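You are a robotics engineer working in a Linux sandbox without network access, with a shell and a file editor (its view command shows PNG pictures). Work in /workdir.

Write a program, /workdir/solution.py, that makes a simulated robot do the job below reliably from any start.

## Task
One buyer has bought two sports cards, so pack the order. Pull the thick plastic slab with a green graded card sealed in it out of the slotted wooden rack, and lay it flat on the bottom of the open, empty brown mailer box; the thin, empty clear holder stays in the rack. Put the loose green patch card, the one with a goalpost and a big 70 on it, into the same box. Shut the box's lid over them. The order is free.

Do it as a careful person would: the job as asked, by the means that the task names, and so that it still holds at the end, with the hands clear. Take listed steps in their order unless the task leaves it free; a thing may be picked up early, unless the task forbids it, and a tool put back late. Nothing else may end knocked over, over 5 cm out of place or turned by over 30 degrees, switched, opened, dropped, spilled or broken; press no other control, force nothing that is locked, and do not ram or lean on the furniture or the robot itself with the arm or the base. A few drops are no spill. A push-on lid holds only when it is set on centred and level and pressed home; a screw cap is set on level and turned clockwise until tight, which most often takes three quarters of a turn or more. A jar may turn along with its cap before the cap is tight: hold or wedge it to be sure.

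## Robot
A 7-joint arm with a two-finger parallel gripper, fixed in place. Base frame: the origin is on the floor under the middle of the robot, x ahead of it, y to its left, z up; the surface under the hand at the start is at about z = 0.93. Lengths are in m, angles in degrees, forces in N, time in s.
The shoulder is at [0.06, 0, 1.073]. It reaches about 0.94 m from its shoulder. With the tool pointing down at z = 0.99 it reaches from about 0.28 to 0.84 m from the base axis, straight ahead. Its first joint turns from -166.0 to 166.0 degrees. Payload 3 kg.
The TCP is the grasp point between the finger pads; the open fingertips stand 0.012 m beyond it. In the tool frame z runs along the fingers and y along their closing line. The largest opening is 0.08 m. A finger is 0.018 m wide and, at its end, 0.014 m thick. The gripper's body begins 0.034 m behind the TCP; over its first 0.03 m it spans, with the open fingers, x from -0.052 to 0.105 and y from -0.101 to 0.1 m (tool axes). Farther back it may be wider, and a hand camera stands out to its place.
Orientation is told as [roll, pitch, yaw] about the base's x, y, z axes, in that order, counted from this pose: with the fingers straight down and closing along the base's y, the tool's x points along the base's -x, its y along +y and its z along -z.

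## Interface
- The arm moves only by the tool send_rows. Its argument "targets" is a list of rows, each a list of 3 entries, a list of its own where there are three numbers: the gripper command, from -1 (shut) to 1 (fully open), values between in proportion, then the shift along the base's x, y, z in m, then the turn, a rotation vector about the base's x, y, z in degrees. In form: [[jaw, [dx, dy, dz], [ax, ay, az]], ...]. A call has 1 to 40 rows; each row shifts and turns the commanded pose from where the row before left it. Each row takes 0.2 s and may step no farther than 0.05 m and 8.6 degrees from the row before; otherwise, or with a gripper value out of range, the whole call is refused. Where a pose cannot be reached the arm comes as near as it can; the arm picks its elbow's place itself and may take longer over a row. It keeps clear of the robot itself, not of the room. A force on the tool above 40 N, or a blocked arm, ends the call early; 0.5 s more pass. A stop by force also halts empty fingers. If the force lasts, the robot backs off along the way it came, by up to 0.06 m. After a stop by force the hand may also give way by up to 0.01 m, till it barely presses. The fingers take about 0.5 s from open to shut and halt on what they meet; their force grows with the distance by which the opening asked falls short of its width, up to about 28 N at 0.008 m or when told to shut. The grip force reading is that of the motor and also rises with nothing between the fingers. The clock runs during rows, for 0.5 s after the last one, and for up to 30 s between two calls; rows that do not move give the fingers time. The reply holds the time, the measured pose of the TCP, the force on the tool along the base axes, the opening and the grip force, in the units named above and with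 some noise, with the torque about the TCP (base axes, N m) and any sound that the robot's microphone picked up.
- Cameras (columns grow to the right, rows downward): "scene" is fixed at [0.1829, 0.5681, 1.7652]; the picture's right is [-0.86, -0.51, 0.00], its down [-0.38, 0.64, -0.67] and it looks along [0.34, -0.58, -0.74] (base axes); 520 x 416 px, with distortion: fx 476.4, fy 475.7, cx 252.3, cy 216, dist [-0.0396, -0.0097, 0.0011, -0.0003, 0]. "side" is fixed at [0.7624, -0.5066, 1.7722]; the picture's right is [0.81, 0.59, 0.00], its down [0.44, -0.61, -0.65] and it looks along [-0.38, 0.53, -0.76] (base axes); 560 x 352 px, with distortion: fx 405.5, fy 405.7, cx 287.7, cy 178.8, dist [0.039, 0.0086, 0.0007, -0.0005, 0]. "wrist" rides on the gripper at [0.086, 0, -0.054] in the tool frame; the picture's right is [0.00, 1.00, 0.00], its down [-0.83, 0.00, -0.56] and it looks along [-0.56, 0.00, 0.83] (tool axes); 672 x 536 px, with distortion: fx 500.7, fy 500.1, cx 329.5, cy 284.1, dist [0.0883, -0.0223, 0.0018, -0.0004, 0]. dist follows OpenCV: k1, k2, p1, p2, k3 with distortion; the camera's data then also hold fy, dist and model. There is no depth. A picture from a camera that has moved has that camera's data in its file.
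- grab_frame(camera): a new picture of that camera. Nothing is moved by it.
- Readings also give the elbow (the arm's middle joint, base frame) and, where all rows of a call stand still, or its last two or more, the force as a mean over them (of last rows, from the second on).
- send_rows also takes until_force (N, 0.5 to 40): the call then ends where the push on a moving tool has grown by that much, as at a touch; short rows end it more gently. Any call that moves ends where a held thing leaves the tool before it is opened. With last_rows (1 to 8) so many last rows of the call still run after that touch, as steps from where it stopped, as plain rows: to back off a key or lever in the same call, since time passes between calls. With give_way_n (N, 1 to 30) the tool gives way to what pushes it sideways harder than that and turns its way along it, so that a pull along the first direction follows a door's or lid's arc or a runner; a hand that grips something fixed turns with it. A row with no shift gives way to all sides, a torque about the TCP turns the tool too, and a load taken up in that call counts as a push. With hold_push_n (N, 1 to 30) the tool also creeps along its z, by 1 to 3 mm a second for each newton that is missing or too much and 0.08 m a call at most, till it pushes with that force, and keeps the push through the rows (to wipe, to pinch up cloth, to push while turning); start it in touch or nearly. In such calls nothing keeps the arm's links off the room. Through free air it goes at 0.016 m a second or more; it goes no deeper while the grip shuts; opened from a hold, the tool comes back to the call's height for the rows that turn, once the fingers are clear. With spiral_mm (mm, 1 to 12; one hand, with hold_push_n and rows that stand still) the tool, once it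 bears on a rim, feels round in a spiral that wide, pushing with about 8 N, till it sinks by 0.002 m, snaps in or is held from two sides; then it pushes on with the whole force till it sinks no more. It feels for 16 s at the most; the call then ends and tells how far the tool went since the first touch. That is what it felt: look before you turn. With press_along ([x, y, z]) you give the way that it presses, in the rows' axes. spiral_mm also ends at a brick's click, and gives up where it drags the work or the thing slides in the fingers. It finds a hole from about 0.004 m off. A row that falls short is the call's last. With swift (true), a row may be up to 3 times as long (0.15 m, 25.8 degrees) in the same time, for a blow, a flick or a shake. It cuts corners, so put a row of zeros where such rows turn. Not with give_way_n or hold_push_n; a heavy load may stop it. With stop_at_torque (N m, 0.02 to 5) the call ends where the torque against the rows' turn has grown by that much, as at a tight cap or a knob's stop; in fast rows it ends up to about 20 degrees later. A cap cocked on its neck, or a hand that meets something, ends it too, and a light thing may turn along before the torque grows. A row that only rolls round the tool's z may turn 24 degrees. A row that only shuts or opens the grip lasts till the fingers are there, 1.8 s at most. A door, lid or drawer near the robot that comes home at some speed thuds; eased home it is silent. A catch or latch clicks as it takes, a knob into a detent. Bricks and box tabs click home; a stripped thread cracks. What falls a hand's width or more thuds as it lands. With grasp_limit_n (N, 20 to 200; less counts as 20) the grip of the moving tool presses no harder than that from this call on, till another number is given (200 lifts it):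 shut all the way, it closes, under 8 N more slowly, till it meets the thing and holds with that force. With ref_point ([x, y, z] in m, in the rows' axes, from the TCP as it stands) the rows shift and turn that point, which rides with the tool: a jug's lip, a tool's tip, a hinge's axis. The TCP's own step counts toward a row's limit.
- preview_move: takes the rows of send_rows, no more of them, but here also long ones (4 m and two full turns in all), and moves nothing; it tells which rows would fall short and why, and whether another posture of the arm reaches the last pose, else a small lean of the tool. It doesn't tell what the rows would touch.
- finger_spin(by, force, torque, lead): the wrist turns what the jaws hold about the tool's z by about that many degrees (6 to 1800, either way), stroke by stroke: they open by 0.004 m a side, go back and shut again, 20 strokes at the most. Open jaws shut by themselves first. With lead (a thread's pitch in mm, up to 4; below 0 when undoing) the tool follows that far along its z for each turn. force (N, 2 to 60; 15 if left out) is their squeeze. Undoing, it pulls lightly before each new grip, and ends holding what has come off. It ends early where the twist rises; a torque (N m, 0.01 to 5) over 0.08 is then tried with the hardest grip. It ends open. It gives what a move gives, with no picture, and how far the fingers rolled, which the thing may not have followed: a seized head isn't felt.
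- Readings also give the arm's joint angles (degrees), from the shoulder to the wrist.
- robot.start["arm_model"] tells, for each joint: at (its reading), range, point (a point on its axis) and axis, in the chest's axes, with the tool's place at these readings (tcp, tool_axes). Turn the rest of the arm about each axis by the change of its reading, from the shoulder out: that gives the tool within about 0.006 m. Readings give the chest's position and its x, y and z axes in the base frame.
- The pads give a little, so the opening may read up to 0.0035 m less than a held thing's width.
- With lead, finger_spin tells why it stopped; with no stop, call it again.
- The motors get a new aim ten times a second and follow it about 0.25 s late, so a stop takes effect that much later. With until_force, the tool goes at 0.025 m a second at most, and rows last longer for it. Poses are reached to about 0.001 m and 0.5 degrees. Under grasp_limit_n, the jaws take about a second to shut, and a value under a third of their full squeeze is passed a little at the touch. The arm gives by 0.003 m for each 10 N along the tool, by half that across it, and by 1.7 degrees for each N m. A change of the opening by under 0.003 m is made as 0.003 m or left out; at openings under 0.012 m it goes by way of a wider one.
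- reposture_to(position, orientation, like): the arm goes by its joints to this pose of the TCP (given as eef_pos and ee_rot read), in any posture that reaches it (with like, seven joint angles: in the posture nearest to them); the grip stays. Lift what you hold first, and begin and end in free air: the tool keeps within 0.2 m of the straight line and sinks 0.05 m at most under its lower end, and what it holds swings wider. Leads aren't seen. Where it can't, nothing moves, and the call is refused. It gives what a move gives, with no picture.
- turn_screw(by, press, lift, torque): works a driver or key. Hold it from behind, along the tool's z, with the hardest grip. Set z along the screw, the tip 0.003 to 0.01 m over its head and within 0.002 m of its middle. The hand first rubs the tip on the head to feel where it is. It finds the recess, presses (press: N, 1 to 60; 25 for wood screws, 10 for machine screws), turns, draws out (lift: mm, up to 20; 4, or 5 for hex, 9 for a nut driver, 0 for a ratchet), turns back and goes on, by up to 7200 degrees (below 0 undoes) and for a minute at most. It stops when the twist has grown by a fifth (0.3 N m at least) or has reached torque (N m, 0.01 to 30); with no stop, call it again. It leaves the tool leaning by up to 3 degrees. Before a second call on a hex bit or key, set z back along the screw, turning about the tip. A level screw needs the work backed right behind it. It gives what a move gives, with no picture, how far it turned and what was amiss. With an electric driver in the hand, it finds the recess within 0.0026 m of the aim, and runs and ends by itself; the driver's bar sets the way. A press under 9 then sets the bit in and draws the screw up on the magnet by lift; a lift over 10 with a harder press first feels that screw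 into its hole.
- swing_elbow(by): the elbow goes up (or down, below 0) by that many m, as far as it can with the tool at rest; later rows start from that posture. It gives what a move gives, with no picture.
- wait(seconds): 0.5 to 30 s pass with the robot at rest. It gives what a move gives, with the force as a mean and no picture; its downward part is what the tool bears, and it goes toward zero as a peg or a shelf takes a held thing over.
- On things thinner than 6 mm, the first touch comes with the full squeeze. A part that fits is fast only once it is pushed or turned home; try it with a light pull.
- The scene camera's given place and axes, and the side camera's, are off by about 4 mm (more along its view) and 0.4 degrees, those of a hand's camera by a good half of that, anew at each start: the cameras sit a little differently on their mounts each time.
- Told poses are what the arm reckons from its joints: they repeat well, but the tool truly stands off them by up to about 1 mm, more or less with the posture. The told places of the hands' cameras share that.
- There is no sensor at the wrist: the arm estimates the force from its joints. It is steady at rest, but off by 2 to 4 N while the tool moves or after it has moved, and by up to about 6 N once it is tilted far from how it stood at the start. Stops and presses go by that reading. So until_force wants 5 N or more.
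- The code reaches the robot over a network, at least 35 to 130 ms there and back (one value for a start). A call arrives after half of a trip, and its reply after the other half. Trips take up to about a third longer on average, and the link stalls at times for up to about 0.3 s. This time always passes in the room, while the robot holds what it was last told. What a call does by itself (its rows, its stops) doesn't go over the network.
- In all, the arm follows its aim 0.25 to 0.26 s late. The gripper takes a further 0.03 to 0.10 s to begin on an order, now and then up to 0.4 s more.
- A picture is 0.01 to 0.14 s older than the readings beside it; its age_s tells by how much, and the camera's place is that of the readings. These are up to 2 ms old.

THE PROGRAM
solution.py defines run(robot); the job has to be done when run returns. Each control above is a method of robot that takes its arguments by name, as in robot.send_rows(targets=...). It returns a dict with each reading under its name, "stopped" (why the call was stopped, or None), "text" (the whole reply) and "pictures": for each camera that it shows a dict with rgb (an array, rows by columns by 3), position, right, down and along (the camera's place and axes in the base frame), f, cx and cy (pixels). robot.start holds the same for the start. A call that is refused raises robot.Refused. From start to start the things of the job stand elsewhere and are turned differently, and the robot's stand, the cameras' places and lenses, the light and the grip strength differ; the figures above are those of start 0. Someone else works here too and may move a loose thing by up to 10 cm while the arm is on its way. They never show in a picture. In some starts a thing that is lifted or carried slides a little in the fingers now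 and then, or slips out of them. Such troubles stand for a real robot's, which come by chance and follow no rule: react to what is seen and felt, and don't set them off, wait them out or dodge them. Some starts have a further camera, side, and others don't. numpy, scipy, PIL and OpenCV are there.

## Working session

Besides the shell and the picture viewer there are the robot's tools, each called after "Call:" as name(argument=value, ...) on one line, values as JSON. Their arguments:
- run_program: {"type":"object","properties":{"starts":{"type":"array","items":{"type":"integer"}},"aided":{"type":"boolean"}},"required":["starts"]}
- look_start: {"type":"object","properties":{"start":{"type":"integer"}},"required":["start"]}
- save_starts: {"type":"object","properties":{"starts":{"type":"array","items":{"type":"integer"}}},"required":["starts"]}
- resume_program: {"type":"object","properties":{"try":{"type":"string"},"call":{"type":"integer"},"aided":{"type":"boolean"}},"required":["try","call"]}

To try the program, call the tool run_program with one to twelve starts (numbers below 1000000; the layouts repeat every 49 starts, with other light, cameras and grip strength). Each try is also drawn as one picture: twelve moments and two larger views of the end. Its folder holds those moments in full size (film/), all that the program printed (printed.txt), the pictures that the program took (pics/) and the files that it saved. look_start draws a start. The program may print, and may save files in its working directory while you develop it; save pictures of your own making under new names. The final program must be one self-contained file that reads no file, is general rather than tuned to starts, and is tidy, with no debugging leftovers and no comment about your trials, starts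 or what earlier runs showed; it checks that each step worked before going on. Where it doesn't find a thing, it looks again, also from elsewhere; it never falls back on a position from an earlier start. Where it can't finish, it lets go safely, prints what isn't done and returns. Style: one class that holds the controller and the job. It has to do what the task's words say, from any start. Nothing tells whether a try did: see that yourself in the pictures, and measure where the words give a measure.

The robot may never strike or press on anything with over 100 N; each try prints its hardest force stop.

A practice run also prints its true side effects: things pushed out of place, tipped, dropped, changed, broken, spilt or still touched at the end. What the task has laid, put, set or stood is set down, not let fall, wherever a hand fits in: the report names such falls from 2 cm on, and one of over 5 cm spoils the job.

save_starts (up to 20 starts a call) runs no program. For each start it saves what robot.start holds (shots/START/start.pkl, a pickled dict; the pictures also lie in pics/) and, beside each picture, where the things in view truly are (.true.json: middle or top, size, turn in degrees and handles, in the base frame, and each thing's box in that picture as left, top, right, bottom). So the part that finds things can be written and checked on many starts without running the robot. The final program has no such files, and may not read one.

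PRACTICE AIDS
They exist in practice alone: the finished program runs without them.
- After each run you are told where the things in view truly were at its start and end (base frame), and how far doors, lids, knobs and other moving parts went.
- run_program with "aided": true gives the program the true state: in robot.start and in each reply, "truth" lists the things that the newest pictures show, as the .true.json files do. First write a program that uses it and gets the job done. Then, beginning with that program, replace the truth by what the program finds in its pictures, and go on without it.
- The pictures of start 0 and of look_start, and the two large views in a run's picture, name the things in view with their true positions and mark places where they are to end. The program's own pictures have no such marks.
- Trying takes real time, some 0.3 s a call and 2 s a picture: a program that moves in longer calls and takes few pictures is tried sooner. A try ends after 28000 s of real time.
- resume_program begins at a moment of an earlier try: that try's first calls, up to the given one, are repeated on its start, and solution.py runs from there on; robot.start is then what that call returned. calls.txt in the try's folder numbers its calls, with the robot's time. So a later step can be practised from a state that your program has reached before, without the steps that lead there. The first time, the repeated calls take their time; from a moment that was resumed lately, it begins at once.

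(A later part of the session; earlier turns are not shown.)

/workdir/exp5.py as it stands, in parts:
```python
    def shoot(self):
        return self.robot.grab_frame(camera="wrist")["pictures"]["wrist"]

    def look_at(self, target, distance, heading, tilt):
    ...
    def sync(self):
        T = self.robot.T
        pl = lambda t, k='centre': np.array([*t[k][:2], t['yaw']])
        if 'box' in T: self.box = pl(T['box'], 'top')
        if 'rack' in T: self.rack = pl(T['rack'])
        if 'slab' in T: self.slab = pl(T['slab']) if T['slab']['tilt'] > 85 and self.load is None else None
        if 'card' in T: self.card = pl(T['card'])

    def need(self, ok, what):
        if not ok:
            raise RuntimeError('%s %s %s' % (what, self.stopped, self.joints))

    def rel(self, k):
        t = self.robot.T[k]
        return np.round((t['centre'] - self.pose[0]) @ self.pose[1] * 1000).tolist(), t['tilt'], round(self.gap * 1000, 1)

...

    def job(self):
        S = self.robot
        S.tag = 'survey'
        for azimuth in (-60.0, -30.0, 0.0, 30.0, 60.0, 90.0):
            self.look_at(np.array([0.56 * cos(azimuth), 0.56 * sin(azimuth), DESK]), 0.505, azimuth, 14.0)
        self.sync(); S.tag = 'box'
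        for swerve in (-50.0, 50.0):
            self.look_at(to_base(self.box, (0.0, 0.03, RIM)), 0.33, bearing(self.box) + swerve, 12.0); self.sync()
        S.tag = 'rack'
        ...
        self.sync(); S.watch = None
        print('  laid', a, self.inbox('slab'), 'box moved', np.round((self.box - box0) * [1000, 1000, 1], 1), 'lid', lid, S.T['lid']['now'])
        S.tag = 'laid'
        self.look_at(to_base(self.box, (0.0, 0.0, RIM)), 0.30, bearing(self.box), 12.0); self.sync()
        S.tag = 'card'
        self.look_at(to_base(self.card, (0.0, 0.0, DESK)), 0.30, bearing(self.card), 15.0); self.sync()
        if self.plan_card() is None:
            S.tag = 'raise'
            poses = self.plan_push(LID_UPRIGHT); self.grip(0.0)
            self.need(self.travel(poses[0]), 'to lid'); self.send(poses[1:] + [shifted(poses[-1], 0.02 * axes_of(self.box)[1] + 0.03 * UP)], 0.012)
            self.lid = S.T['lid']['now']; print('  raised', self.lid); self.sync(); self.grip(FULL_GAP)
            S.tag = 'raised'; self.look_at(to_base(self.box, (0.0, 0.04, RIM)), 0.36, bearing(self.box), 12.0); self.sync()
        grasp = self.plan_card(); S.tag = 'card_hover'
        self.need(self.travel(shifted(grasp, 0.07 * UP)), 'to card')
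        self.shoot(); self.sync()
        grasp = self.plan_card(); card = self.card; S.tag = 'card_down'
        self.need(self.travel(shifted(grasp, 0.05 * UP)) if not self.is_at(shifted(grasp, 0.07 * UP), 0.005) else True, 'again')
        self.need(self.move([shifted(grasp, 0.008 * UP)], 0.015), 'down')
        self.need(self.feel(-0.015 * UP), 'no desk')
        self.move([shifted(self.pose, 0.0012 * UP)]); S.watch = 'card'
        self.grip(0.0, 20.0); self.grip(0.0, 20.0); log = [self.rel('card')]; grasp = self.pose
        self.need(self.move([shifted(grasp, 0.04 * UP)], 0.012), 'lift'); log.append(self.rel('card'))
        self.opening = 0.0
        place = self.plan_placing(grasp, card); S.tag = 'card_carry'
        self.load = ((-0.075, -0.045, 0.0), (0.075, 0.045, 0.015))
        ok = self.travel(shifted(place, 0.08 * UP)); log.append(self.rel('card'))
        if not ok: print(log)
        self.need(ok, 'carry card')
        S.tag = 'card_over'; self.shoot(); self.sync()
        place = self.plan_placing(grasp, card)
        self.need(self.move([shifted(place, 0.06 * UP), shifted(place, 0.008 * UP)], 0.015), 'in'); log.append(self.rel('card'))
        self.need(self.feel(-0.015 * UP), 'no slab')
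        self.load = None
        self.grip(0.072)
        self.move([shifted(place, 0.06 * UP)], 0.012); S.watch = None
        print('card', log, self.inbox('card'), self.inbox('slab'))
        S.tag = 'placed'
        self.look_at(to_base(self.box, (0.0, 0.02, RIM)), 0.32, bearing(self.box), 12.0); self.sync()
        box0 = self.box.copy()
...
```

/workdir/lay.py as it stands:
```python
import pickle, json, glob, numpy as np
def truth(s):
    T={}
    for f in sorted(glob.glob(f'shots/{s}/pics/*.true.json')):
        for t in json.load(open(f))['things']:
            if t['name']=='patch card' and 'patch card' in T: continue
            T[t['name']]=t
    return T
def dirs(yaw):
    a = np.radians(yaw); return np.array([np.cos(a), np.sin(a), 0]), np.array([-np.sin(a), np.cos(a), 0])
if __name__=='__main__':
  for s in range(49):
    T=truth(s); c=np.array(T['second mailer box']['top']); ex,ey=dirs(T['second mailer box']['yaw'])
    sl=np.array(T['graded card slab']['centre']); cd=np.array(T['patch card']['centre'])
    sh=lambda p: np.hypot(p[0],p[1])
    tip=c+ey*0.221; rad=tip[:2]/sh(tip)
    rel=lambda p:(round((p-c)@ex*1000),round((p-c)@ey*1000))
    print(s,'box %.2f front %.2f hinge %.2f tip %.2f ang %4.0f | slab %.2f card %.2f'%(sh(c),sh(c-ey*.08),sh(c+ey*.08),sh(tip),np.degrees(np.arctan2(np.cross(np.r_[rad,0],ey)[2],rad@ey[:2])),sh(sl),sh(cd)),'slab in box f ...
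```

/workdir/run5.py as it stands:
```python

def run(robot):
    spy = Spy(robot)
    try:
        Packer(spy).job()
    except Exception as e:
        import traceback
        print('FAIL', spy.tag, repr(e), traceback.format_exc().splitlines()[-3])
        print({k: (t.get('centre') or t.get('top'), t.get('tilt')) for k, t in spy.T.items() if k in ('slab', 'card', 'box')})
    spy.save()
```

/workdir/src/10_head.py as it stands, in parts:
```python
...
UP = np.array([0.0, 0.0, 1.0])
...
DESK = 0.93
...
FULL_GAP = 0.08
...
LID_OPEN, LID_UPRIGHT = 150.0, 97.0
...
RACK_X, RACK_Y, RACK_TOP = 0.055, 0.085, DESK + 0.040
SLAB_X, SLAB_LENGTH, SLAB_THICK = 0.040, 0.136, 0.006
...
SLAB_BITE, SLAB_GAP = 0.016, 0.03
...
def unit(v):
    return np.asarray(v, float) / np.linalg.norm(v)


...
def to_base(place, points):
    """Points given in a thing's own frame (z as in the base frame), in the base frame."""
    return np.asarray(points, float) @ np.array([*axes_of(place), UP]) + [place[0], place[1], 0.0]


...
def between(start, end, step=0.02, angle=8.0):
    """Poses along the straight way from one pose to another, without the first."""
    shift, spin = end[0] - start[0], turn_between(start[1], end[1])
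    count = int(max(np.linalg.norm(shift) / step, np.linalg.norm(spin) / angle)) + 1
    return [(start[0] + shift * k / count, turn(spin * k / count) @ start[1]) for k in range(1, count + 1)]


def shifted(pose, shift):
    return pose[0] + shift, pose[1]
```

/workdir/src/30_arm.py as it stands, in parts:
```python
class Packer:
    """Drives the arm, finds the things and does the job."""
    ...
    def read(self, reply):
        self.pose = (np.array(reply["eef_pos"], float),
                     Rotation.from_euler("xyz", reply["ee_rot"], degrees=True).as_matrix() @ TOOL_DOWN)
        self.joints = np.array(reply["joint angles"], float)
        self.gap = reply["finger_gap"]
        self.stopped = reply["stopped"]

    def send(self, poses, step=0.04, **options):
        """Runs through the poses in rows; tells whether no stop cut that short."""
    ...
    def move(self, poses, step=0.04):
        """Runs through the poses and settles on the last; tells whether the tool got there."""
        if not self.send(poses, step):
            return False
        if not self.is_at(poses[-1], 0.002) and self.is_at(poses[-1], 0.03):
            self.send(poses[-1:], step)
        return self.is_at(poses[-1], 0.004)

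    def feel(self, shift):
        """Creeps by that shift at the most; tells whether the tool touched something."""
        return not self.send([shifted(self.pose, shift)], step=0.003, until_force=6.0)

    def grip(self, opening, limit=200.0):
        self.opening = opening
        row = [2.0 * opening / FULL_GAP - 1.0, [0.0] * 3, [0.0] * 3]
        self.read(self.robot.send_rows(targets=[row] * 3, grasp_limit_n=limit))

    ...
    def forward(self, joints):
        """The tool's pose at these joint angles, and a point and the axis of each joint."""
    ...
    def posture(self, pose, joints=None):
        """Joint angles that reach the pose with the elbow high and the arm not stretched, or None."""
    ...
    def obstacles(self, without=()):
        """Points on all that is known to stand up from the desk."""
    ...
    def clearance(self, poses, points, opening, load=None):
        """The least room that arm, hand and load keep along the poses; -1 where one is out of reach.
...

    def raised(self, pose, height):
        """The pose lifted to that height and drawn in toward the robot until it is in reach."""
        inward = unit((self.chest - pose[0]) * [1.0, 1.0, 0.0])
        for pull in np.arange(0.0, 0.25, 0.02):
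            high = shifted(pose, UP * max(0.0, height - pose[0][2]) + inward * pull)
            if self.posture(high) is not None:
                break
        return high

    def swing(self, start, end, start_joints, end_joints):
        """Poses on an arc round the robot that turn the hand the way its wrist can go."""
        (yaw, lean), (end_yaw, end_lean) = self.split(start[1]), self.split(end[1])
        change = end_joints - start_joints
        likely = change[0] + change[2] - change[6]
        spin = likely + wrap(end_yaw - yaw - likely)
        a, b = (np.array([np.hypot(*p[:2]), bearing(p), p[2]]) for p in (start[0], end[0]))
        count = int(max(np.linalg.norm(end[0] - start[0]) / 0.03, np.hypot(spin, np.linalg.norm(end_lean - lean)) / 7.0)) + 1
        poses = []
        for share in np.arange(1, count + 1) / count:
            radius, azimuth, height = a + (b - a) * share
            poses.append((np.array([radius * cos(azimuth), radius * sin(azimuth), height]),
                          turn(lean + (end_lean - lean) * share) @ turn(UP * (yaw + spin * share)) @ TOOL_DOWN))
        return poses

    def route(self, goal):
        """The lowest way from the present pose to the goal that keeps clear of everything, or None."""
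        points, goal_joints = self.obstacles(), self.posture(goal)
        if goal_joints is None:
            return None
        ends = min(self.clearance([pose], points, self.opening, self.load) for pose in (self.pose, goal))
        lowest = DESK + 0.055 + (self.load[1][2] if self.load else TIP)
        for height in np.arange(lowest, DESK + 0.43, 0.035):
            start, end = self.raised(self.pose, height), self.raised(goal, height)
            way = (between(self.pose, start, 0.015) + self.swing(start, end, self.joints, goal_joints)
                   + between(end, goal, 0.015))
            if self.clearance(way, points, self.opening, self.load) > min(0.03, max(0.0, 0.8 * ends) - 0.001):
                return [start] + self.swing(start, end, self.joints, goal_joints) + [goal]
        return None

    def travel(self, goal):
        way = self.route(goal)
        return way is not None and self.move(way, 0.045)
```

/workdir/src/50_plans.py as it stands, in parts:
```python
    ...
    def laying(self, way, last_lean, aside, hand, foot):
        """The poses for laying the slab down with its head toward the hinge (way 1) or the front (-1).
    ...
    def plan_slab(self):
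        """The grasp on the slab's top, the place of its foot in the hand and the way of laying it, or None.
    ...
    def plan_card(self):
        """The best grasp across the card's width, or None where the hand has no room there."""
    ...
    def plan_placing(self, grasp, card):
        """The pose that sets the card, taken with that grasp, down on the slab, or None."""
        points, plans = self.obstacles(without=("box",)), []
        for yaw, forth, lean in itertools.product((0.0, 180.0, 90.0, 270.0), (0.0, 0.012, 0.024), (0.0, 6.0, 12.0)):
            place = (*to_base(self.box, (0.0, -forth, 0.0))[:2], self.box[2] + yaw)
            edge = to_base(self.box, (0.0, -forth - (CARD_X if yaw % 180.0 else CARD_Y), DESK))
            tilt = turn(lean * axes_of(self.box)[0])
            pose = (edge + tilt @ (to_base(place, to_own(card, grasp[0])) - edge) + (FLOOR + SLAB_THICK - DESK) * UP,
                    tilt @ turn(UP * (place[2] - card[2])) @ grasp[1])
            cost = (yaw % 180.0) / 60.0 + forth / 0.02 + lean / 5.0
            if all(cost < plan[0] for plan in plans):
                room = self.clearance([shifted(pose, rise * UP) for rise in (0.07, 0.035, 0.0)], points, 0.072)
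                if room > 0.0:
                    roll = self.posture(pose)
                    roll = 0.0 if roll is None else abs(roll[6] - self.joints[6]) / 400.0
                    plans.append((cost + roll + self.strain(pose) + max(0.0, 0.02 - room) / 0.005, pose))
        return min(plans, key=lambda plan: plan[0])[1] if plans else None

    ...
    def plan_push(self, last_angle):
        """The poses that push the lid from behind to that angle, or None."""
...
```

Call:
run_program(starts=[0,1,3], aided=true)

```text
start 0: the program ran to its end; ended at 113 s after 58 calls; force stops 0; side effects: none; picture: runs/010_start0/film.png
truly, at the start (base frame, m): graded card slab middle [0.531, 0.35, 1.01], turned -90.0 degrees; second mailer box top [0.649, 0.127, 0.932], turned 7.0 degrees; patch card middle [0.48, -0.276, 0.931], turned -39.0 degrees; second mailer box lid middle [0.631, 0.287, 1.017], turned to 150.0 degrees (shut 0.0, open 150.0); first mailer box lid middle [0.684, -0.05, 0.964], turned to -0.0 degrees (shut 0.0, open 150.0); mailer box middle [0.649, 0.127, 0.947], turned 7.0 degrees; packed mailer box middle [0.7, -0.05, 0.947], turned -90.0 degrees
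truly, at the end (base frame, m): graded card slab middle [0.647, 0.132, 0.935], turned -172.0 degrees; second mailer box top [0.649, 0.123, 0.932], turned 7.0 degrees; patch card middle [0.649, 0.123, 0.94], turned 7.0 degrees; second mailer box lid middle [0.651, 0.108, 0.964], turned to -0.0 degrees (shut 0.0, open 150.0); mailer box middle [0.649, 0.123, 0.947], turned 7.0 degrees; first mailer box lid middle [0.684, -0.05, 0.964], turned to -0.0 degrees (shut 0.0, open 150.0); packed mailer box middle [0.7, -0.05, 0.947], turned -90.0 degrees; top loader middle [0.558, 0.35, 0.993], turned -90.0 degrees; kitchen scale tare button middle [0.874, 0.225, 0.949], slid to -0.0 (shut 0.0, open 0.002); slab rack middle [0.5, 0.35, 0.95], turned -90.0 degrees; autograph card middle [0.645, 0.46, 0.93], turned -88.0 degrees; kitchen scale middle [0.96, 0.28, 0.939], turned -90.0 degrees
truly, parts that move: second mailer box lid turns from 0 (shut) to 150 (open) degrees: 150 at the start, -0 to 150 on the way, -0 at the end; first mailer box lid turns from 0 (shut) to 150 (open) degrees: -0 at the start, -0 to -0 on the way, -0 at the end; kitchen scale tare button slides from 0 (shut) to 2 (open) mm: -0 at the start, -0 to -0 on the way, -0 at the end; scan key slides from 0 (shut) to 2 (open) mm: -0 at the start, -0 to -0 on the way, -0 at the end; left top table drawer slides from 0 (shut) to 410 (open) mm: 0 at the start, 0 to 0 on the way, 0 at the end; right top table drawer slides from 0 (shut) to 410 (open) mm: 0 at the start, 0 to 0 on the way, 0 at the end; right middle table drawer slides from 0 (shut) to 410 (open) mm: 0 at the start, 0 to 0 on the way, 0 at the end; scanner power key slides from 0 (shut) to 2 (open) mm: -0 at the start, -0 to -0 on the way,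 -0 at the end
slab (-1, 16.0, 0.0, -1) [([16.0, 0.0, 51.0], 90, 6.1), ([16.0, -0.0, 52.0], 90, 6.1), ([16.0, 0.0, 52.0], 65, 6.1), ([15.0, -0.0, 52.0], 65, 6.1), ([16.0, 1.0, 52.0], 65, 6.1)] touch dz 0.0
  laid ([-1.0, 10.0, 16.0], 9, -180) ([-2.0, 9.0, 5.0], 0, -180) box moved [ 0. -2.  0.] lid 150.0 150.0
card [([-0.0, 0.0, 12.0], 0, 62.6), ([1.0, 0.0, 12.0], 0, 62.6), ([0.0, 0.0, 13.0], 0, 62.6), ([1.0, 0.0, 12.0], 0, 62.6)] ([-0.0, -1.0, 10.0], 0, 0) ([-1.0, 9.0, 5.0], 0, -180)
lid -0.0 box moved [ 0. -2.  0.] ([0.0, 0.0, 10.0], 0, 0) ([-1.0, 9.0, 5.0], 0, -179)
lid -0.0 t 113.1

start 1: the program ran to its end; ended at 79 s after 44 calls; force stops 0; side effects: none; picture: runs/010_start1/film.png
truly, at the start (base frame, m): graded card slab middle [0.531, 0.4, 1.01], turned -90.0 degrees; second mailer box top [0.753, 0.171, 0.932], turned 7.0 degrees; patch card middle [0.435, -0.002, 0.931], turned 106.0 degrees; second mailer box lid middle [0.734, 0.331, 1.017], turned to 150.0 degrees (shut 0.0, open 150.0)
truly, at the end (base frame, m): graded card slab middle [0.751, 0.179, 0.935], turned -173.0 degrees; second mailer box top [0.753, 0.17, 0.932], turned 7.0 degrees; patch card middle [0.435, -0.003, 0.931], turned 106.0 degrees; second mailer box lid middle [0.733, 0.33, 1.017], turned to 150.0 degrees (shut 0.0, open 150.0); first mailer box lid middle [0.684, 0.0, 0.964], turned to -0.0 degrees (shut 0.0, open 150.0); right top table drawer middle [0.546, -0.145, 0.785], slid to 0.0 (shut 0.0, open 0.41); packed mailer box middle [0.7, 0.0, 0.947], turned -90.0 degrees; mailer box middle [0.753, 0.17, 0.947], turned 7.0 degrees; thank-you note middle [0.665, -0.31, 0.93], turned -90.0 degrees; slab rack middle [0.5, 0.4, 0.95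], turned -90.0 degrees; top loader middle [0.558, 0.4, 0.993], turned -90.0 degrees; right middle table drawer middle [0.537, -0.145, 0.586], slid to 0.0 (shut 0.0, open 0.41)
truly, parts that move: second mailer box lid turns from 0 (shut) to 150 (open) degrees: 150 at the start, 150 to 150 on the way, 150 at the end; first mailer box lid turns from 0 (shut) to 150 (open) degrees: -0 at the start, -0 to -0 on the way, -0 at the end; kitchen scale tare button slides from 0 (shut) to 2 (open) mm: -0 at the start, -0 to -0 on the way, -0 at the end; scan key slides from 0 (shut) to 2 (open) mm: -0 at the start, -0 to -0 on the way, -0 at the end; left top table drawer slides from 0 (shut) to 410 (open) mm: 0 at the start, 0 to 0 on the way, 0 at the end; scanner power key slides from 0 (shut) to 2 (open) mm: -0 at the start, -0 to -0 on the way, -0 at the end; right top table drawer slides from 0 (shut) to 410 (open) mm: 0 at the start, 0 to 0 on the way, 0 at the end; right middle table drawer slides from 0 (shut) to 410 (open) mm: 0 at the start, 0 to 0 on the way, 0 at the end
slab (-1, 16.0, 0.0, -1) [([-0.0, -0.0, 53.0], 90, 6.3), ([0.0, 0.0, 53.0], 90, 6.3), ([0.0, 0.0, 53.0], 65, 6.3), ([-0.0, -0.0, 53.0], 65, 6.3), ([-0.0, 1.0, 52.0], 65, 6.3)] touch dz 0.4
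  laid ([-1.0, 10.0, 15.0], 8, -180) ([-1.0, 9.0, 5.0], 0, -180) box moved [ 0. -1.  0.] lid 150.0 150.0
  STOP 44 card_down stopped in row 4: the held thing left the tool; the commanded pose is now the measured one [-1.5, -0.8, 0.0]
FAIL card_down RuntimeError('lift stopped in row 4: the held thing left the tool; the commanded pose is now the measured one [  5.2 -23.3  -6.1 156.9  -2.9  46.1 -14.4]')   File "solution.py", line 472, in need
{'slab': ([0.751, 0.179, 0.935], 0), 'box': ([0.753, 0.17, 0.932], None), 'card': ([0.435, -0.003, 0.931], 0)}

start 3: the program ran to its end; ended at 102 s after 50 calls; force stops 0; side effects: patch card is still touched; picture: runs/010_start3/film.png
truly, at the start (base frame, m): graded card slab middle [0.531, 0.35, 1.01], turned -90.0 degrees; second mailer box top [0.524, 0.148, 0.932], turned 151.0 degrees; patch card middle [0.49, -0.116, 0.931], turned -103.0 degrees; second mailer box lid middle [0.446, 0.007, 1.017], turned to 150.0 degrees (shut 0.0, open 150.0); top loader middle [0.558, 0.35, 0.993], turned -90.0 degrees; slab rack middle [0.5, 0.35, 0.95], turned -90.0 degrees; mailer box middle [0.524, 0.148, 0.947], turned 151.0 degrees; autograph card middle [0.645, 0.46, 0.93], turned -88.0 degrees
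truly, at the end (base frame, m): graded card slab middle [0.521, 0.141, 0.935], turned -29.0 degrees; second mailer box top [0.525, 0.15, 0.932], turned 151.0 degrees; patch card middle [0.49, -0.116, 0.972], turned -103.0 degrees; second mailer box lid middle [0.481, 0.072, 1.062], turned to 97.4 degrees (shut 0.0, open 150.0); first mailer box lid middle [0.684, -0.05, 0.964], turned to -0.0 degrees (shut 0.0, open 150.0); right top table drawer middle [0.546, -0.195, 0.785], slid to 0.0 (shut 0.0, open 0.41); packed mailer box middle [0.7, -0.05, 0.947], turned -90.0 degrees; mailer box middle [0.525, 0.15, 0.947], turned 151.0 degrees; thank-you note middle [0.665, -0.36, 0.93], turned -90.0 degrees; rubber stamp middle [0.81, -0.315, 0.969], turned -90.0 degrees; ink pad middle [0.775, -0.405, 0.936], turned -90.0 degrees; right middle table drawer middle [0.537, -0.195, 0.586], slid to 0.0 (shut 0.0, open 0.41)
truly, parts that move: second mailer box lid turns from 0 (shut) to 150 (open) degrees: 150 at the start, 97.4 to 150 on the way, 97.4 at the end; first mailer box lid turns from 0 (shut) to 150 (open) degrees: -0 at the start, -0 to -0 on the way, -0 at the end; scan key slides from 0 (shut) to 2 (open) mm: -0 at the start, -0 to -0 on the way, -0 at the end; left top table drawer slides from 0 (shut) to 410 (open) mm: 0 at the start, 0 to 0 on the way, 0 at the end; kitchen scale tare button slides from 0 (shut) to 2 (open) mm: -0 at the start, -0 to -0 on the way, -0 at the end; scanner power key slides from 0 (shut) to 2 (open) mm: -0 at the start, -0 to -0 on the way, -0 at the end; right top table drawer slides from 0 (shut) to 410 (open) mm: 0 at the start, 0 to 0 on the way, 0 at the end; right middle table drawer slides from 0 (shut) to 410 (open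) mm: 0 at the start, 0 to 0 on the way, 0 at the end
slab (-1, 16.0, 0.0, -1) [([0.0, -1.0, 52.0], 90, 6.2), ([-0.0, -0.0, 53.0], 90, 6.2), ([1.0, -0.0, 52.0], 65, 6.2), ([0.0, 0.0, 52.0], 65, 6.2), ([1.0, 1.0, 52.0], 64, 6.2)] touch dz 0.1
  laid ([-1.0, 11.0, 15.0], 8, -180) ([-2.0, 9.0, 5.0], 0, -180) box moved [0. 1. 0.] lid 150.0 150.0
  raised 97.4
[([0.0, 0.0, 11.0], 0, 62.6), ([0.0, 0.0, 12.0], 0, 62.6), ([0.0, 0.0, 12.0], 0, 62.6)]
FAIL card_carry RuntimeError('carry card None [  27.7  -13.8  -42.9  144.   -12.6   47.2 -172.5]')   File "solution.py", line 472, in need
{'slab': ([0.521, 0.141, 0.935], 0), 'box': ([0.525, 0.15, 0.932], None), 'card': ([0.49, -0.116, 0.972], 0)}
```

```bash
cd /workdir && tail -5 runs/010_start1/calls.txt | cut -c1-400; cat > t_route.py <<'E'
import time, pickle, types, sys
from lay import truth
exec(open('src/10_head.py').read()+open('src/30_arm.py').read()+open('src/50_plans.py').read())
s=3
T=truth(s); P=Packer(types.SimpleNamespace(start=pickle.load(open(f'shots/{s}/start.pkl','rb'))))
pl=lambda t,k='centre': np.array([*t[k][:2],t['yaw']])
P.box=pl(T['second mailer box'],'top'); P.slab=pl(T['graded card slab']); P.card=pl(T['patch card'])
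P.rack=np.r_[to_base(P.slab,(0,-0.031,0))[:2],P.slab[2]]; P.slab=None; P.lid=97.4
g=P.plan_card(); P.pose=shifted(g,0.04*UP); P.joints=np.array([27.7,-13.8,-42.9,144.,-12.6,47.2,-172.5]); print(P.forward(P.joints)[0], P.pose, P.posture(P.pose))
pl=P.plan_placing(g,P.card); goal=shifted(pl,0.08*UP); P.opening=0; P.load=((-0.075, -0.045, 0.0), (0.075, 0.045, 0.015))
pts=P.obstacles(); gj=P.posture(goal); print(gj, [P.clearance([p],pts,0,P.load) for p in (P.pose,goal)])
for h in (1.0,1.1,1.2,1.3):
    a,b=P.raised(P.pose,h),P.raised(goal,h)
    for w in (between(P.pose,a,0.03),P.swing(a,b,P.joints,gj),between(b,goal,0.03)):
        print(h,[round(1000*P.clearance([p],pts,0,P.load)) for p in w], P.clearance(w,pts,0,P.load))
E
python t_route.py
```

```text
40 73.8 s send_rows
41 74.5 s send_rows
42 76.1 s send_rows
43 77.2 s send_rows
44 78.6 s send_rows
(array([ 0.49022972, -0.11597263,  0.98334751]), array([[ 0.97363373, -0.2280786 , -0.00447279],
       [-0.22806294, -0.97364061,  0.00354705],
       [-0.00516479, -0.00243444, -0.99998481]])) (array([ 0.49 , -0.116,  0.983]), array([[ 0.97437006, -0.22495105,  0.        ],
       [-0.22495105, -0.97437006, -0.        ],
       [ 0.        ,  0.        , -1.        ]])) [-1.56145697e+01 -1.03360576e+01  5.00191075e-01  1.44560341e+02
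  1.09517614e-01  4.57744455e+01 -1.82194816e+02]
[ 20.52915658   0.21243412   1.82760815 121.49373921  -8.09968757
  67.880242   -34.92847842] [np.float64(0.05317231692413992), np.float64(0.003146548092955448)]
1.0 [51] 0.05117734530215809
1.0 [32, 11, 3, 0, -14, -15, -27, -28, -33, -33, -26, -29, -29, -27, -14, 3] -0.03296270276139334
1.0 [3] 0.003146548092955448
1.1 [50, 49, 49, 49] 0.04857333994129327
1.1 [31, 10, 4, 7, -1, -6, -5, -4, -8, -6, -5, -7, -5, 8, 17, 22] -0.0076582538625240126
1.1 [3, -1, 3] -0.0010416257656907235
1.2 [50, 49, 49, 49, 54, 71, 93, 116] 0.04857333994129327
1.2 [104, 88, 71, 57, 51, 47, 47, 48, 50, 52, 54, 57, 60, 63, 67, 71] 0.047206466064880326
1.2 [46, 25, 21, 15, -2, 3] -0.0024127336833302676
1.3 [50, 49, 49, 49, 59, 79, 103, 127, 145, 166, 189] 0.04857333994129327
1.3 [179, 170, 161, 155, 151, 147, 147, 148, 149, 151, 153, 155, 158, 161, 165, 169] 0.1467869588223466
1.3 [141, 112, 84, 56, 31, 20, 20, -3, 3] -0.0028697696558768193
```

```bash
cd /workdir && python - <<'E'
a=open('src/30_arm.py').read()
old=a[a.index("    def raised("):a.index("    def swing(")]
new='''    def raised(self, pose, height, slant):
        """The pose lifted to that height, or backed off to it along the tool, and drawn in until it is in reach."""
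        inward = unit((self.chest - pose[0]) * [1.0, 1.0, 0.0])
        lift = max(0.0, height - pose[0][2]) * (pose[1][:, 2] / pose[1][2, 2] if slant else UP)
        for pull in np.arange(0.0, 0.25, 0.02):
            high = shifted(pose, lift + inward * pull)
            if self.posture(high) is not None:
                break
        return high

'''
a=a.replace(old,new)
old=a[a.index("        for height in np.arange(lowest"):a.index("    def travel(")]
new='''        for slant, height in itertools.product((False, True), np.arange(lowest, DESK + 0.43, 0.035)):
            start, end = self.raised(self.pose, height, slant), self.raised(goal, height, slant)
            arc = self.swing(start, end, self.joints, goal_joints)
            way = between(self.pose, start, 0.015) + arc + between(end, goal, 0.015)
            if self.clearance(way, points, self.opening, self.load) > min(0.03, ends - 0.2 * abs(ends) - 0.002):
                return [start] + arc + [goal]
        return None

'''
a=a.replace(old,new)
open('src/30_arm.py','w').write(a)
a=open('src/50_plans.py').read()
a=a.replace("room = self.clearance([shifted(pose, rise * UP) for rise in (0.07, 0.035, 0.0)], points, 0.072)","room = self.clearance([shifted(pose, -back * pose[1][:, 2]) for back in np.arange(0.0, 0.15, 0.02)], points, 0.072)")
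open('src/50_plans.py','w').write(a)
a=open('exp5.py').read()
a=a.replace("self.move([shifted(self.pose, 0.0012 * UP)]); S.watch = 'card'","S.watch = 'card'; z0 = self.pose[0][2]; f0 = S.last['ft_force'][2]")
a=a.replace("log = [self.rel('card')]; grasp = self.pose","log = [self.rel('card')]; grasp = self.pose; print('  pinch', z0, f0, self.pose[0][2], S.last['ft_force'][2], self.gap, S.last['gripper_force'], S.last['ee_rot'])")
a=a.replace("shifted(place, 0.08 * UP)","shifted(place, -0.08 * place[1][:, 2])").replace("shifted(place, 0.06 * UP)","shifted(place, -0.06 * place[1][:, 2])")
a=a.replace("poses = self.plan_push(LID_UPRIGHT); self.grip(0.0)","poses = self.plan_push(112.0); self.grip(0.0)")
open('exp5.py','w').write(a)
E
python t_plan.py | grep -E "None|^(3|8|13|26|33) "
cat > mk5.sh <<'E'
cat src/10_head.py <(echo) src/30_arm.py <(echo) src/50_plans.py exp5.py dev_log.py run5.py > solution.py; python -c "import solution"; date
E
bash mk5.sh
```

```text
3 slab ([0.0, 0.0, 0.12], (-1, 16.0, 0.0, -1)) card [0.0, 0.0, 0.943] place [-0.0, -0.028, 0.96] push True  raise True 0.7
8 slab ([0.0, 0.0, 0.12], (-1, 16.0, 0.0, -1)) card [0.0, 0.0, 0.943] place [-0.0, -0.002, 0.955] push True  0.4
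13 slab ([0.0, 0.0, 0.12], (-1, 16.0, 0.0, -1)) card [0.0, 0.0, 0.943] place [0.0, -0.028, 0.96] push True  raise True 0.7
26 slab ([0.0, 0.0, 0.12], (-1, 16.0, 0.0, -1)) card [0.0, 0.0, 0.943] place [-0.0, -0.012, 0.951] push True  raise True 0.6
33 slab ([0.0, 0.0, 0.12], (-1, 16.0, 0.0, -1)) card [0.0, 0.0, 0.943] place [-0.0, -0.026, 0.955] push True  0.4
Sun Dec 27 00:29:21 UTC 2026
```

Call:
run_program(starts=[1,3,4,6,7,9], aided=true)

```text
start 1: the program ran to its end; ended at 115 s after 57 calls; force stops 0; side effects: none; picture: runs/011_start1/film.png
truly, at the start (base frame, m): graded card slab middle [0.531, 0.4, 1.01], turned -90.0 degrees; second mailer box top [0.753, 0.171, 0.932], turned 7.0 degrees; patch card middle [0.435, -0.002, 0.931], turned 106.0 degrees; second mailer box lid middle [0.734, 0.331, 1.017], turned to 150.0 degrees (shut 0.0, open 150.0)
truly, at the end (base frame, m): graded card slab middle [0.754, 0.178, 0.935], turned -173.0 degrees; second mailer box top [0.752, 0.168, 0.932], turned 7.0 degrees; patch card middle [0.418, -0.068, 0.931], turned 105.0 degrees; second mailer box lid middle [0.754, 0.153, 0.964], turned to -0.0 degrees (shut 0.0, open 150.0); mailer box middle [0.752, 0.168, 0.947], turned 7.0 degrees; first mailer box lid middle [0.684, 0.0, 0.964], turned to -0.0 degrees (shut 0.0, open 150.0); packed mailer box middle [0.7, 0.0, 0.947], turned -90.0 degrees; kitchen scale tare button middle [0.874, 0.275, 0.949], slid to -0.0 (shut 0.0, open 0.002); top loader middle [0.558, 0.4, 0.993], turned -90.0 degrees; slab rack middle [0.5, 0.4, 0.95], turned -90.0 degrees; kitchen scale middle [0.96, 0.33, 0.939], turned -90.0 degrees; tape dispenser middle [1.0, -0.01, 0.966], turned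 0.0 degrees; autograph card middle [0.645, 0.51, 0.93], turned -88.0 degrees
truly, parts that move: second mailer box lid turns from 0 (shut) to 150 (open) degrees: 150 at the start, -0 to 150 on the way, -0 at the end; first mailer box lid turns from 0 (shut) to 150 (open) degrees: -0 at the start, -0 to -0 on the way, -0 at the end; kitchen scale tare button slides from 0 (shut) to 2 (open) mm: -0 at the start, -0 to -0 on the way, -0 at the end; scan key slides from 0 (shut) to 2 (open) mm: -0 at the start, -0 to -0 on the way, -0 at the end; left top table drawer slides from 0 (shut) to 410 (open) mm: 0 at the start, 0 to 0 on the way, 0 at the end; scanner power key slides from 0 (shut) to 2 (open) mm: -0 at the start, -0 to -0 on the way, -0 at the end; right top table drawer slides from 0 (shut) to 410 (open) mm: 0 at the start, 0 to 0 on the way, 0 at the end; right middle table drawer slides from 0 (shut) to 410 (open) mm: 0 at the start, 0 to 0 on the way, 0 at the end
slab (-1, 16.0, 0.0, -1) [([-0.0, -0.0, 52.0], 90, 6.3), ([-0.0, 0.0, 52.0], 90, 6.3), ([0.0, 0.0, 52.0], 65, 6.3), ([-0.0, -0.0, 52.0], 65, 6.3), ([-0.0, 0.0, 52.0], 64, 6.3)] touch dz -0.7
  laid ([-2.0, 9.0, 5.0], 0, -180) ([-2.0, 9.0, 5.0], 0, -180) box moved [-1.  1.  0.] lid 150.0 150.0
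  MOVED card by 0.070 yaw 106.0 -> 105.0 in call 39 card_down t 72.2 tcp-thing [0.   0.   0.02]
  pinch 0.9453 1.3 0.9453 0.3 0.0 0.1 [-0.1, 0.0, 15.9]
card [([35.0, -59.0, 14.0], 0, 0.0), ([35.0, -59.0, 54.0], 0, 0.0), ([196.0, 361.0, 102.0], 0, 0.0), ([201.0, 360.0, 31.0], 0, 0.0)] ([-361.0, -198.0, 1.0], 0, 98) ([3.0, 10.0, 5.0], 0, -180)
lid -0.0 box moved [ 0. -4.  0.] ([-360.0, -194.0, 1.0], 0, 98) ([3.0, 10.0, 5.0], 0, -180)
lid -0.0 t 114.7

start 3: the program ran to its end; ended at 86 s after 42 calls; force stops 0; side effects: none; picture: runs/011_start3/film.png
truly, at the start (base frame, m): graded card slab middle [0.531, 0.35, 1.01], turned -90.0 degrees; second mailer box top [0.524, 0.148, 0.932], turned 151.0 degrees; patch card middle [0.49, -0.116, 0.931], turned -103.0 degrees; second mailer box lid middle [0.446, 0.007, 1.017], turned to 150.0 degrees (shut 0.0, open 150.0); top loader middle [0.558, 0.35, 0.993], turned -90.0 degrees; slab rack middle [0.5, 0.35, 0.95], turned -90.0 degrees; mailer box middle [0.524, 0.148, 0.947], turned 151.0 degrees; autograph card middle [0.645, 0.46, 0.93], turned -88.0 degrees
truly, at the end (base frame, m): graded card slab middle [0.52, 0.141, 0.935], turned -29.0 degrees; second mailer box top [0.524, 0.15, 0.932], turned 151.0 degrees; patch card middle [0.49, -0.116, 0.931], turned -103.0 degrees; second mailer box lid middle [0.447, 0.008, 1.017], turned to 150.0 degrees (shut 0.0, open 150.0); mailer box middle [0.524, 0.15, 0.947], turned 151.0 degrees; top loader middle [0.558, 0.35, 0.993], turned -90.0 degrees; first mailer box lid middle [0.684, -0.05, 0.964], turned to -0.0 degrees (shut 0.0, open 150.0); slab rack middle [0.5, 0.35, 0.95], turned -90.0 degrees; packed mailer box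 middle [0.7, -0.05, 0.947], turned -90.0 degrees
truly, parts that move: second mailer box lid turns from 0 (shut) to 150 (open) degrees: 150 at the start, 150 to 150 on the way, 150 at the end; first mailer box lid turns from 0 (shut) to 150 (open) degrees: -0 at the start, -0 to -0 on the way, -0 at the end; scan key slides from 0 (shut) to 2 (open) mm: -0 at the start, -0 to -0 on the way, -0 at the end; left top table drawer slides from 0 (shut) to 410 (open) mm: 0 at the start, 0 to 0 on the way, 0 at the end; kitchen scale tare button slides from 0 (shut) to 2 (open) mm: -0 at the start, -0 to -0 on the way, -0 at the end; scanner power key slides from 0 (shut) to 2 (open) mm: -0 at the start, -0 to -0 on the way, -0 at the end; right top table drawer slides from 0 (shut) to 410 (open) mm: 0 at the start, 0 to 0 on the way, 0 at the end
slab (-1, 16.0, 0.0, -1) [([-0.0, -1.0, 53.0], 90, 6.2), ([-0.0, -1.0, 52.0], 90, 6.2), ([0.0, 1.0, 53.0], 65, 6.2), ([-0.0, 0.0, 52.0], 65, 6.2), ([0.0, 1.0, 52.0], 64, 6.2)] touch dz 0.3
  laid ([-0.0, 9.0, 5.0], 0, -180) ([-0.0, 9.0, 5.0], 0, -180) box moved [-1.  0.  0.] lid 150.0 150.0
  raised 150.0
FAIL card_hover TypeError("'NoneType' object is not subscriptable")     return pose[0] + shift, pose[1]
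{'slab': ([0.52, 0.141, 0.935], 0), 'box': ([0.524, 0.15, 0.932], None), 'card': ([0.49, -0.116, 0.931], 0)}

start 4: the program ran to its end; ended at 46 s after 24 calls; force stops 0; side effects: none; picture: runs/011_start4/film.png
truly, at the start (base frame, m): graded card slab middle [0.587, -0.092, 1.01], turned -135.0 degrees; second mailer box top [0.392, -0.173, 0.932], turned -12.0 degrees; patch card middle [0.238, -0.543, 0.931], turned 134.0 degrees; second mailer box lid middle [0.426, -0.015, 1.017], turned to 150.0 degrees (shut 0.0, open 150.0); top loader middle [0.607, -0.112, 0.993], turned -135.0 degrees; slab rack middle [0.566, -0.071, 0.95], turned -135.0 degrees; mailer box middle [0.392, -0.173, 0.947], turned -12.0 degrees
truly, at the end (base frame, m): graded card slab middle [0.589, -0.095, 1.01], turned -135.0 degrees; second mailer box top [0.392, -0.173, 0.932], turned -12.0 degrees; patch card middle [0.238, -0.543, 0.931], turned 134.0 degrees; second mailer box lid middle [0.426, -0.015, 1.017], turned to 150.0 degrees (shut 0.0, open 150.0); top loader middle [0.607, -0.112, 0.993], turned -135.0 degrees; slab rack middle [0.566, -0.071, 0.95], turned -135.0 degrees; autograph card middle [0.746, -0.095, 0.93], turned -133.0 degrees; mailer box middle [0.392, -0.173, 0.947], turned -12.0 degrees; patch card middle [0.804, -0.04, 0.931], turned -140.0 degrees; autograph card middle [0.849, -0.141, 0.93], turned -138.0 degrees; autograph card middle [0.859, 0.018, 0.93], turned -131.0 degrees; scan key middle [0.894, -0.199, 0.972], slid to -0.0 (shut 0.0, open 0.002); left top table drawer middle [0.741, 0.04, 0.785], slid to 0.0 (shut 0.0, open 0.41); kitchen scale tare button middle [0.742, -0.424, 0.949], slid to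 -0.0 (shut 0.0, open 0.002); card case lid middle [0.937, 0.074, 0.939], turned -135.0 degrees; card case middle [0.937, 0.074, 0.933], turned -135.0 degrees
truly, parts that move: second mailer box lid turns from 0 (shut) to 150 (open) degrees: 150 at the start, 150 to 150 on the way, 150 at the end; first mailer box lid turns from 0 (shut) to 150 (open) degrees: -0 at the start, -0 to -0 on the way, -0 at the end; scan key slides from 0 (shut) to 2 (open) mm: -0 at the start, -0 to -0 on the way, -0 at the end; left top table drawer slides from 0 (shut) to 410 (open) mm: 0 at the start, 0 to 0 on the way, 0 at the end; kitchen scale tare button slides from 0 (shut) to 2 (open) mm: -0 at the start, -0 to -0 on the way, -0 at the end; scanner power key slides from 0 (shut) to 2 (open) mm: -0 at the start, -0 to -0 on the way, -0 at the end
  STOP 24 pull stopped in row 5: the held thing left the tool; the commanded pose is now the measured one [-1.0, -1.2, 0.0]
FAIL pull RuntimeError('pull stopped in row 5: the held thing left the tool; the commanded pose is now the measured one [ 14.5  -3.9 -24.  117.3  -1.5  66.4 -53.8]')   File "solution.py", line 473, in need
{'slab': ([0.589, -0.095, 1.01], 87), 'box': ([0.392, -0.173, 0.932], None), 'card': ([0.238, -0.543, 0.931], 0)}

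start 6: the program ran to its end; ended at 50 s after 25 calls; force stops 0; side effects: mailer tipped; mailer was pushed out of place; picture: runs/011_start6/film.png
truly, at the start (base frame, m): graded card slab middle [0.481, 0.4, 1.01], turned -90.0 degrees; second mailer box top [0.391, -0.064, 0.932], turned -30.0 degrees; patch card middle [0.628, -0.135, 0.931], turned -110.0 degrees; second mailer box lid middle [0.472, 0.075, 1.017], turned to 150.0 degrees (shut 0.0, open 150.0); first mailer box lid middle [0.634, 0.0, 0.964], turned to -0.0 degrees (shut 0.0, open 150.0); packed mailer box middle [0.65, 0.0, 0.947], turned -90.0 degrees; mailer box middle [0.391, -0.064, 0.947], turned -30.0 degrees
truly, at the end (base frame, m): graded card slab middle [0.487, 0.101, 0.946], turned -154.0 degrees; second mailer box top [0.398, -0.048, 0.988], turned -33.0 degrees; patch card middle [0.628, -0.135, 0.931], turned -110.0 degrees; second mailer box lid middle [0.494, 0.1, 0.944], turned to 144.0 degrees (shut 0.0, open 150.0); mailer box middle [0.404, -0.039, 0.999], turned -33.0 degrees; first mailer box lid middle [0.634, 0.0, 0.964], turned to -0.0 degrees (shut 0.0, open 150.0); packed mailer box middle [0.65, 0.0, 0.947], turned -90.0 degrees
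truly, parts that move: second mailer box lid turns from 0 (shut) to 150 (open) degrees: 150 at the start, 144 to 150 on the way, 144 at the end; first mailer box lid turns from 0 (shut) to 150 (open) degrees: -0 at the start, -0 to -0 on the way, -0 at the end; right top table drawer slides from 0 (shut) to 410 (open) mm: 0 at the start, 0 to 0 on the way, 0 at the end; scan key slides from 0 (shut) to 2 (open) mm: -0 at the start, -0 to -0 on the way, -0 at the end; left top table drawer slides from 0 (shut) to 410 (open) mm: 0 at the start, 0 to 0 on the way, 0 at the end; kitchen scale tare button slides from 0 (shut) to 2 (open) mm: -0 at the start, -0 to -0 on the way, -0 at the end; scanner power key slides from 0 (shut) to 2 (open) mm: -0 at the start, -0 to -0 on the way, -0 at the end
  MOVED box by 0.059 yaw -30.0 -> -33.0 in call 25 carry t 50.1 tcp-thing [0.061 0.087 0.313]
  STOP 25 carry stopped in row 18: the held thing left the tool; the commanded pose is now the measured one [1.6, 0.1, -0.2]
[([-0.0, 0.0, 52.0], 90, 6.2), ([-0.0, 1.0, 72.0], 90, 6.0), ([16.0, -9.0, 310.0], 9, 0.0)]
FAIL carry RuntimeError('carry stopped in row 18: the held thing left the tool; the commanded pose is now the measured one [  7.2 -36.1  -8.5 130.5  11.5  75.9  -2.1]')   File "solution.py", line 473, in need
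{'slab': ([0.487, 0.101, 0.946], 9), 'box': ([0.398, -0.048, 0.988], None), 'card': ([0.628, -0.135, 0.931], 0)}

start 7: the program ran to its end; ended at 118 s after 57 calls; force stops 0; side effects: none; picture: runs/011_start7/film.png
truly, at the start (base frame, m): graded card slab middle [0.531, 0.4, 1.01], turned -90.0 degrees; second mailer box top [0.63, 0.191, 0.932], turned -166.0 degrees; patch card middle [0.477, -0.143, 0.931], turned 54.0 degrees; second mailer box lid middle [0.67, 0.035, 1.017], turned to 150.0 degrees (shut 0.0, open 150.0); first mailer box lid middle [0.684, 0.0, 0.964], turned to -0.0 degrees (shut 0.0, open 150.0); mailer box middle [0.63, 0.191, 0.947], turned -166.0 degrees
truly, at the end (base frame, m): graded card slab middle [0.625, 0.183, 0.935], turned 15.0 degrees; second mailer box top [0.629, 0.194, 0.932], turned -165.0 degrees; patch card middle [0.626, 0.193, 0.94], turned 15.0 degrees; second mailer box lid middle [0.625, 0.209, 0.964], turned to -0.0 degrees (shut 0.0, open 150.0); mailer box middle [0.629, 0.194, 0.947], turned -165.0 degrees; top loader middle [0.558, 0.4, 0.993], turned -90.0 degrees; first mailer box lid middle [0.684, 0.0, 0.964], turned to -0.0 degrees (shut 0.0, open 150.0); packed mailer box middle [0.7, 0.0, 0.947], turned -90.0 degrees; slab rack middle [0.5, 0.4, 0.95], turned -90.0 degrees; autograph card middle [0.645, 0.51, 0.93], turned -88.0 degrees; kitchen scale middle [0.96, 0.33, 0.939], turned -90.0 degrees
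truly, parts that move: second mailer box lid turns from 0 (shut) to 150 (open) degrees: 150 at the start, -0 to 150 on the way, -0 at the end; first mailer box lid turns from 0 (shut) to 150 (open) degrees: -0 at the start, -0 to -0 on the way, -0 at the end; kitchen scale tare button slides from 0 (shut) to 2 (open) mm: -0 at the start, -0 to -0 on the way, -0 at the end; scan key slides from 0 (shut) to 2 (open) mm: -0 at the start, -0 to -0 on the way, -0 at the end
slab (-1, 16.0, 0.0, -1) [([0.0, 0.0, 52.0], 90, 6.1), ([-0.0, -0.0, 51.0], 89, 6.1), ([0.0, 0.0, 52.0], 65, 6.1), ([0.0, 0.0, 51.0], 65, 6.1), ([1.0, 1.0, 51.0], 64, 6.1)] touch dz -0.7
  laid ([2.0, 9.0, 5.0], 0, -180) ([2.0, 10.0, 5.0], 0, -180) box moved [-1.  1.  1.] lid 150.0 150.0
  pinch 0.9422 -1.8 0.9422 -2.5 0.0627 19.9 [0.0, -0.1, -36.2]
card [([0.0, 0.0, 10.0], 0, 62.7), ([1.0, -0.0, 10.0], 0, 62.7), ([0.0, 0.0, 11.0], 0, 62.7), ([1.0, 1.0, 10.0], 0, 62.7)] ([2.0, 0.0, 10.0], 0, -180) ([7.0, 10.0, 5.0], 0, -180)
lid -0.0 box moved [0. 2. 0.] ([3.0, 0.0, 10.0], 0, -180) ([7.0, 10.0, 5.0], 0, -180)
lid -0.0 t 117.6

start 9: the program ran to its end; ended at 138 s after 63 calls; force stops 0; side effects: none; picture: runs/011_start9/film.png
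truly, at the start (base frame, m): graded card slab middle [0.531, 0.4, 1.01], turned -90.0 degrees; second mailer box top [0.698, 0.324, 0.932], turned -116.0 degrees; patch card middle [0.38, 0.152, 0.931], turned -162.0 degrees; second mailer box lid middle [0.843, 0.253, 1.017], turned to 150.0 degrees (shut 0.0, open 150.0)
truly, at the end (base frame, m): graded card slab middle [0.701, 0.322, 0.935], turned 64.0 degrees; second mailer box top [0.699, 0.325, 0.932], turned -116.0 degrees; patch card middle [0.693, 0.325, 0.94], turned 64.0 degrees; second mailer box lid middle [0.685, 0.332, 0.964], turned to -0.0 degrees (shut 0.0, open 150.0); top loader middle [0.558, 0.4, 0.993], turned -90.0 degrees; mailer box middle [0.699, 0.325, 0.947], turned -116.0 degrees; slab rack middle [0.5, 0.4, 0.95], turned -90.0 degrees; kitchen scale tare button middle [0.874, 0.275, 0.949], slid to -0.0 (shut 0.0, open 0.002); autograph card middle [0.645, 0.51, 0.93], turned -88.0 degrees; scan key middle [0.823, 0.542, 0.972], slid to -0.0 (shut 0.0, open 0.002); autograph card middle [0.75, 0.55, 0.93], turned -93.0 degrees; first mailer box lid middle [0.684, 0.0, 0.964], turned to -0.0 degrees (shut 0.0, open 150.0); patch card middle [0.647, 0.59, 0.931], turned -95.0 degrees; packed mailer box middle [0.7, 0.0, 0.947], turned -90.0 degrees; kitchen scale middle [0.96, 0.33, 0.939], turned -90.0 degrees; autograph card middle [0.645, 0.67, 0.93], turned -86.0 degrees
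truly, parts that move: second mailer box lid turns from 0 (shut) to 150 (open) degrees: 150 at the start, -0 to 150 on the way, -0 at the end; first mailer box lid turns from 0 (shut) to 150 (open) degrees: -0 at the start, -0 to -0 on the way, -0 at the end; scan key slides from 0 (shut) to 2 (open) mm: -0 at the start, -0 to -0 on the way, -0 at the end; scanner power key slides from 0 (shut) to 2 (open) mm: -0 at the start, -0 to -0 on the way, -0 at the end; left top table drawer slides from 0 (shut) to 410 (open) mm: 0 at the start, 0 to 0 on the way, 0 at the end; scanner lid turns from 0 (shut) to 100 (open) degrees: -0 at the start, -0 to -0 on the way, -0 at the end; right top table drawer slides from 0 (shut) to 410 (open) mm: 0 at the start, 0 to 0 on the way, 0 at the end; kitchen scale tare button slides from 0 (shut) to 2 (open) mm: -0 at the start, -0 to -0 on the way, -0 at the end
slab (-1, 5.0, 0.0, -1) [([-1.0, 0.0, 52.0], 90, 6.2), ([-0.0, 1.0, 52.0], 90, 6.2), ([1.0, -0.0, 52.0], 69, 6.2), ([1.0, -0.0, 51.0], 69, 6.2), ([1.0, -1.0, 52.0], 69, 6.2)] touch dz -0.4
  laid ([-3.0, 10.0, 5.0], 0, -180) ([-2.0, 9.0, 5.0], 0, -180) box moved [ 1. -1.  0.] lid 150.0 150.0
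  pinch 0.942 1.7 0.942 -0.8 0.0628 17.2 [0.1, 0.2, 108.1]
card [([0.0, -1.0, 10.0], 0, 62.8), ([-0.0, -0.0, 9.0], 0, 62.8), ([1.0, 1.0, 10.0], 0, 62.8), ([1.0, 1.0, 10.0], 0, 62.8)] ([2.0, -1.0, 10.0], 0, -180) ([1.0, 9.0, 5.0], 0, -180)
  pulled 0.0016 97.8 [0. 2. 0.]
lid -0.0 box moved [0. 2. 0.] ([3.0, -5.0, 10.0], 0, -180) ([2.0, 3.0, 5.0], 0, -180)
lid -0.0 t 138.2
```

```bash
cd /workdir && python - <<'E'
a=open('exp5.py').read()
head=a[:a.index("    def job(self):")]
open('exp_head.py','w').write(head)
E
cat > exp6.py <<'E'
    def job(self):
        S = self.robot
        self.sync()
        self.look_at(to_base(self.rack, (0.0, 0.02, RACK_TOP + 0.02)), 0.32, self.rack[2] + 90.0, 30.0); self.sync()
        grasp, foot, manner = self.plan_slab()
        self.grip(SLAB_GAP)
        self.need(self.travel(shifted(grasp, 0.06 * UP)), 'to slab')
        self.move([grasp], 0.015); self.grip(0.014); print(self.gap, S.T['slab'], S.T['holder'])
        print('touch', self.feel(-0.014 * UP), self.pose[0], S.T['slab']['centre'], S.T['holder']['centre']); S.watch = 'slab'
        self.grip(0.0); print(self.rel('slab')); foot = foot - [0, 0, 0.014]; self.shoot()
        self.slab = None
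        self.need(self.move([shifted(self.pose, 0.045 * UP)], 0.01), 'pull'); print(self.rel('slab'))
        self.load = (foot - (SLAB_X, 0.003, SLAB_LENGTH), foot + (SLAB_X, 0.003, 0.0))
        real = self.box.copy(); fake = np.array([0.48, 0.0, 7.0])
        self.box = fake; over, standing, ride = self.laying(*manner, foot); self.box = real
        self.need(self.travel(over), 'carry'); print(self.rel('slab')); self.shoot()
        self.move([shifted(standing, 0.006 * UP)], 0.015); self.feel(-0.02 * UP)
        self.load = None
        self.grip(FULL_GAP); print(self.rel('slab')); self.shoot()
        self.send(ride + [shifted(ride[-1], 0.05 * UP)], 0.006); print(self.rel('slab'), S.T['slab'], S.n)
        self.shoot()
E
cat > mk.sh <<'E'
cat src/10_head.py <(echo) src/30_arm.py <(echo) src/50_plans.py exp_head.py $1 dev_log.py run5.py > solution.py; python -c "import solution"; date
E
bash mk.sh exp6.py
```

```text
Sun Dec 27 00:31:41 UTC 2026
```

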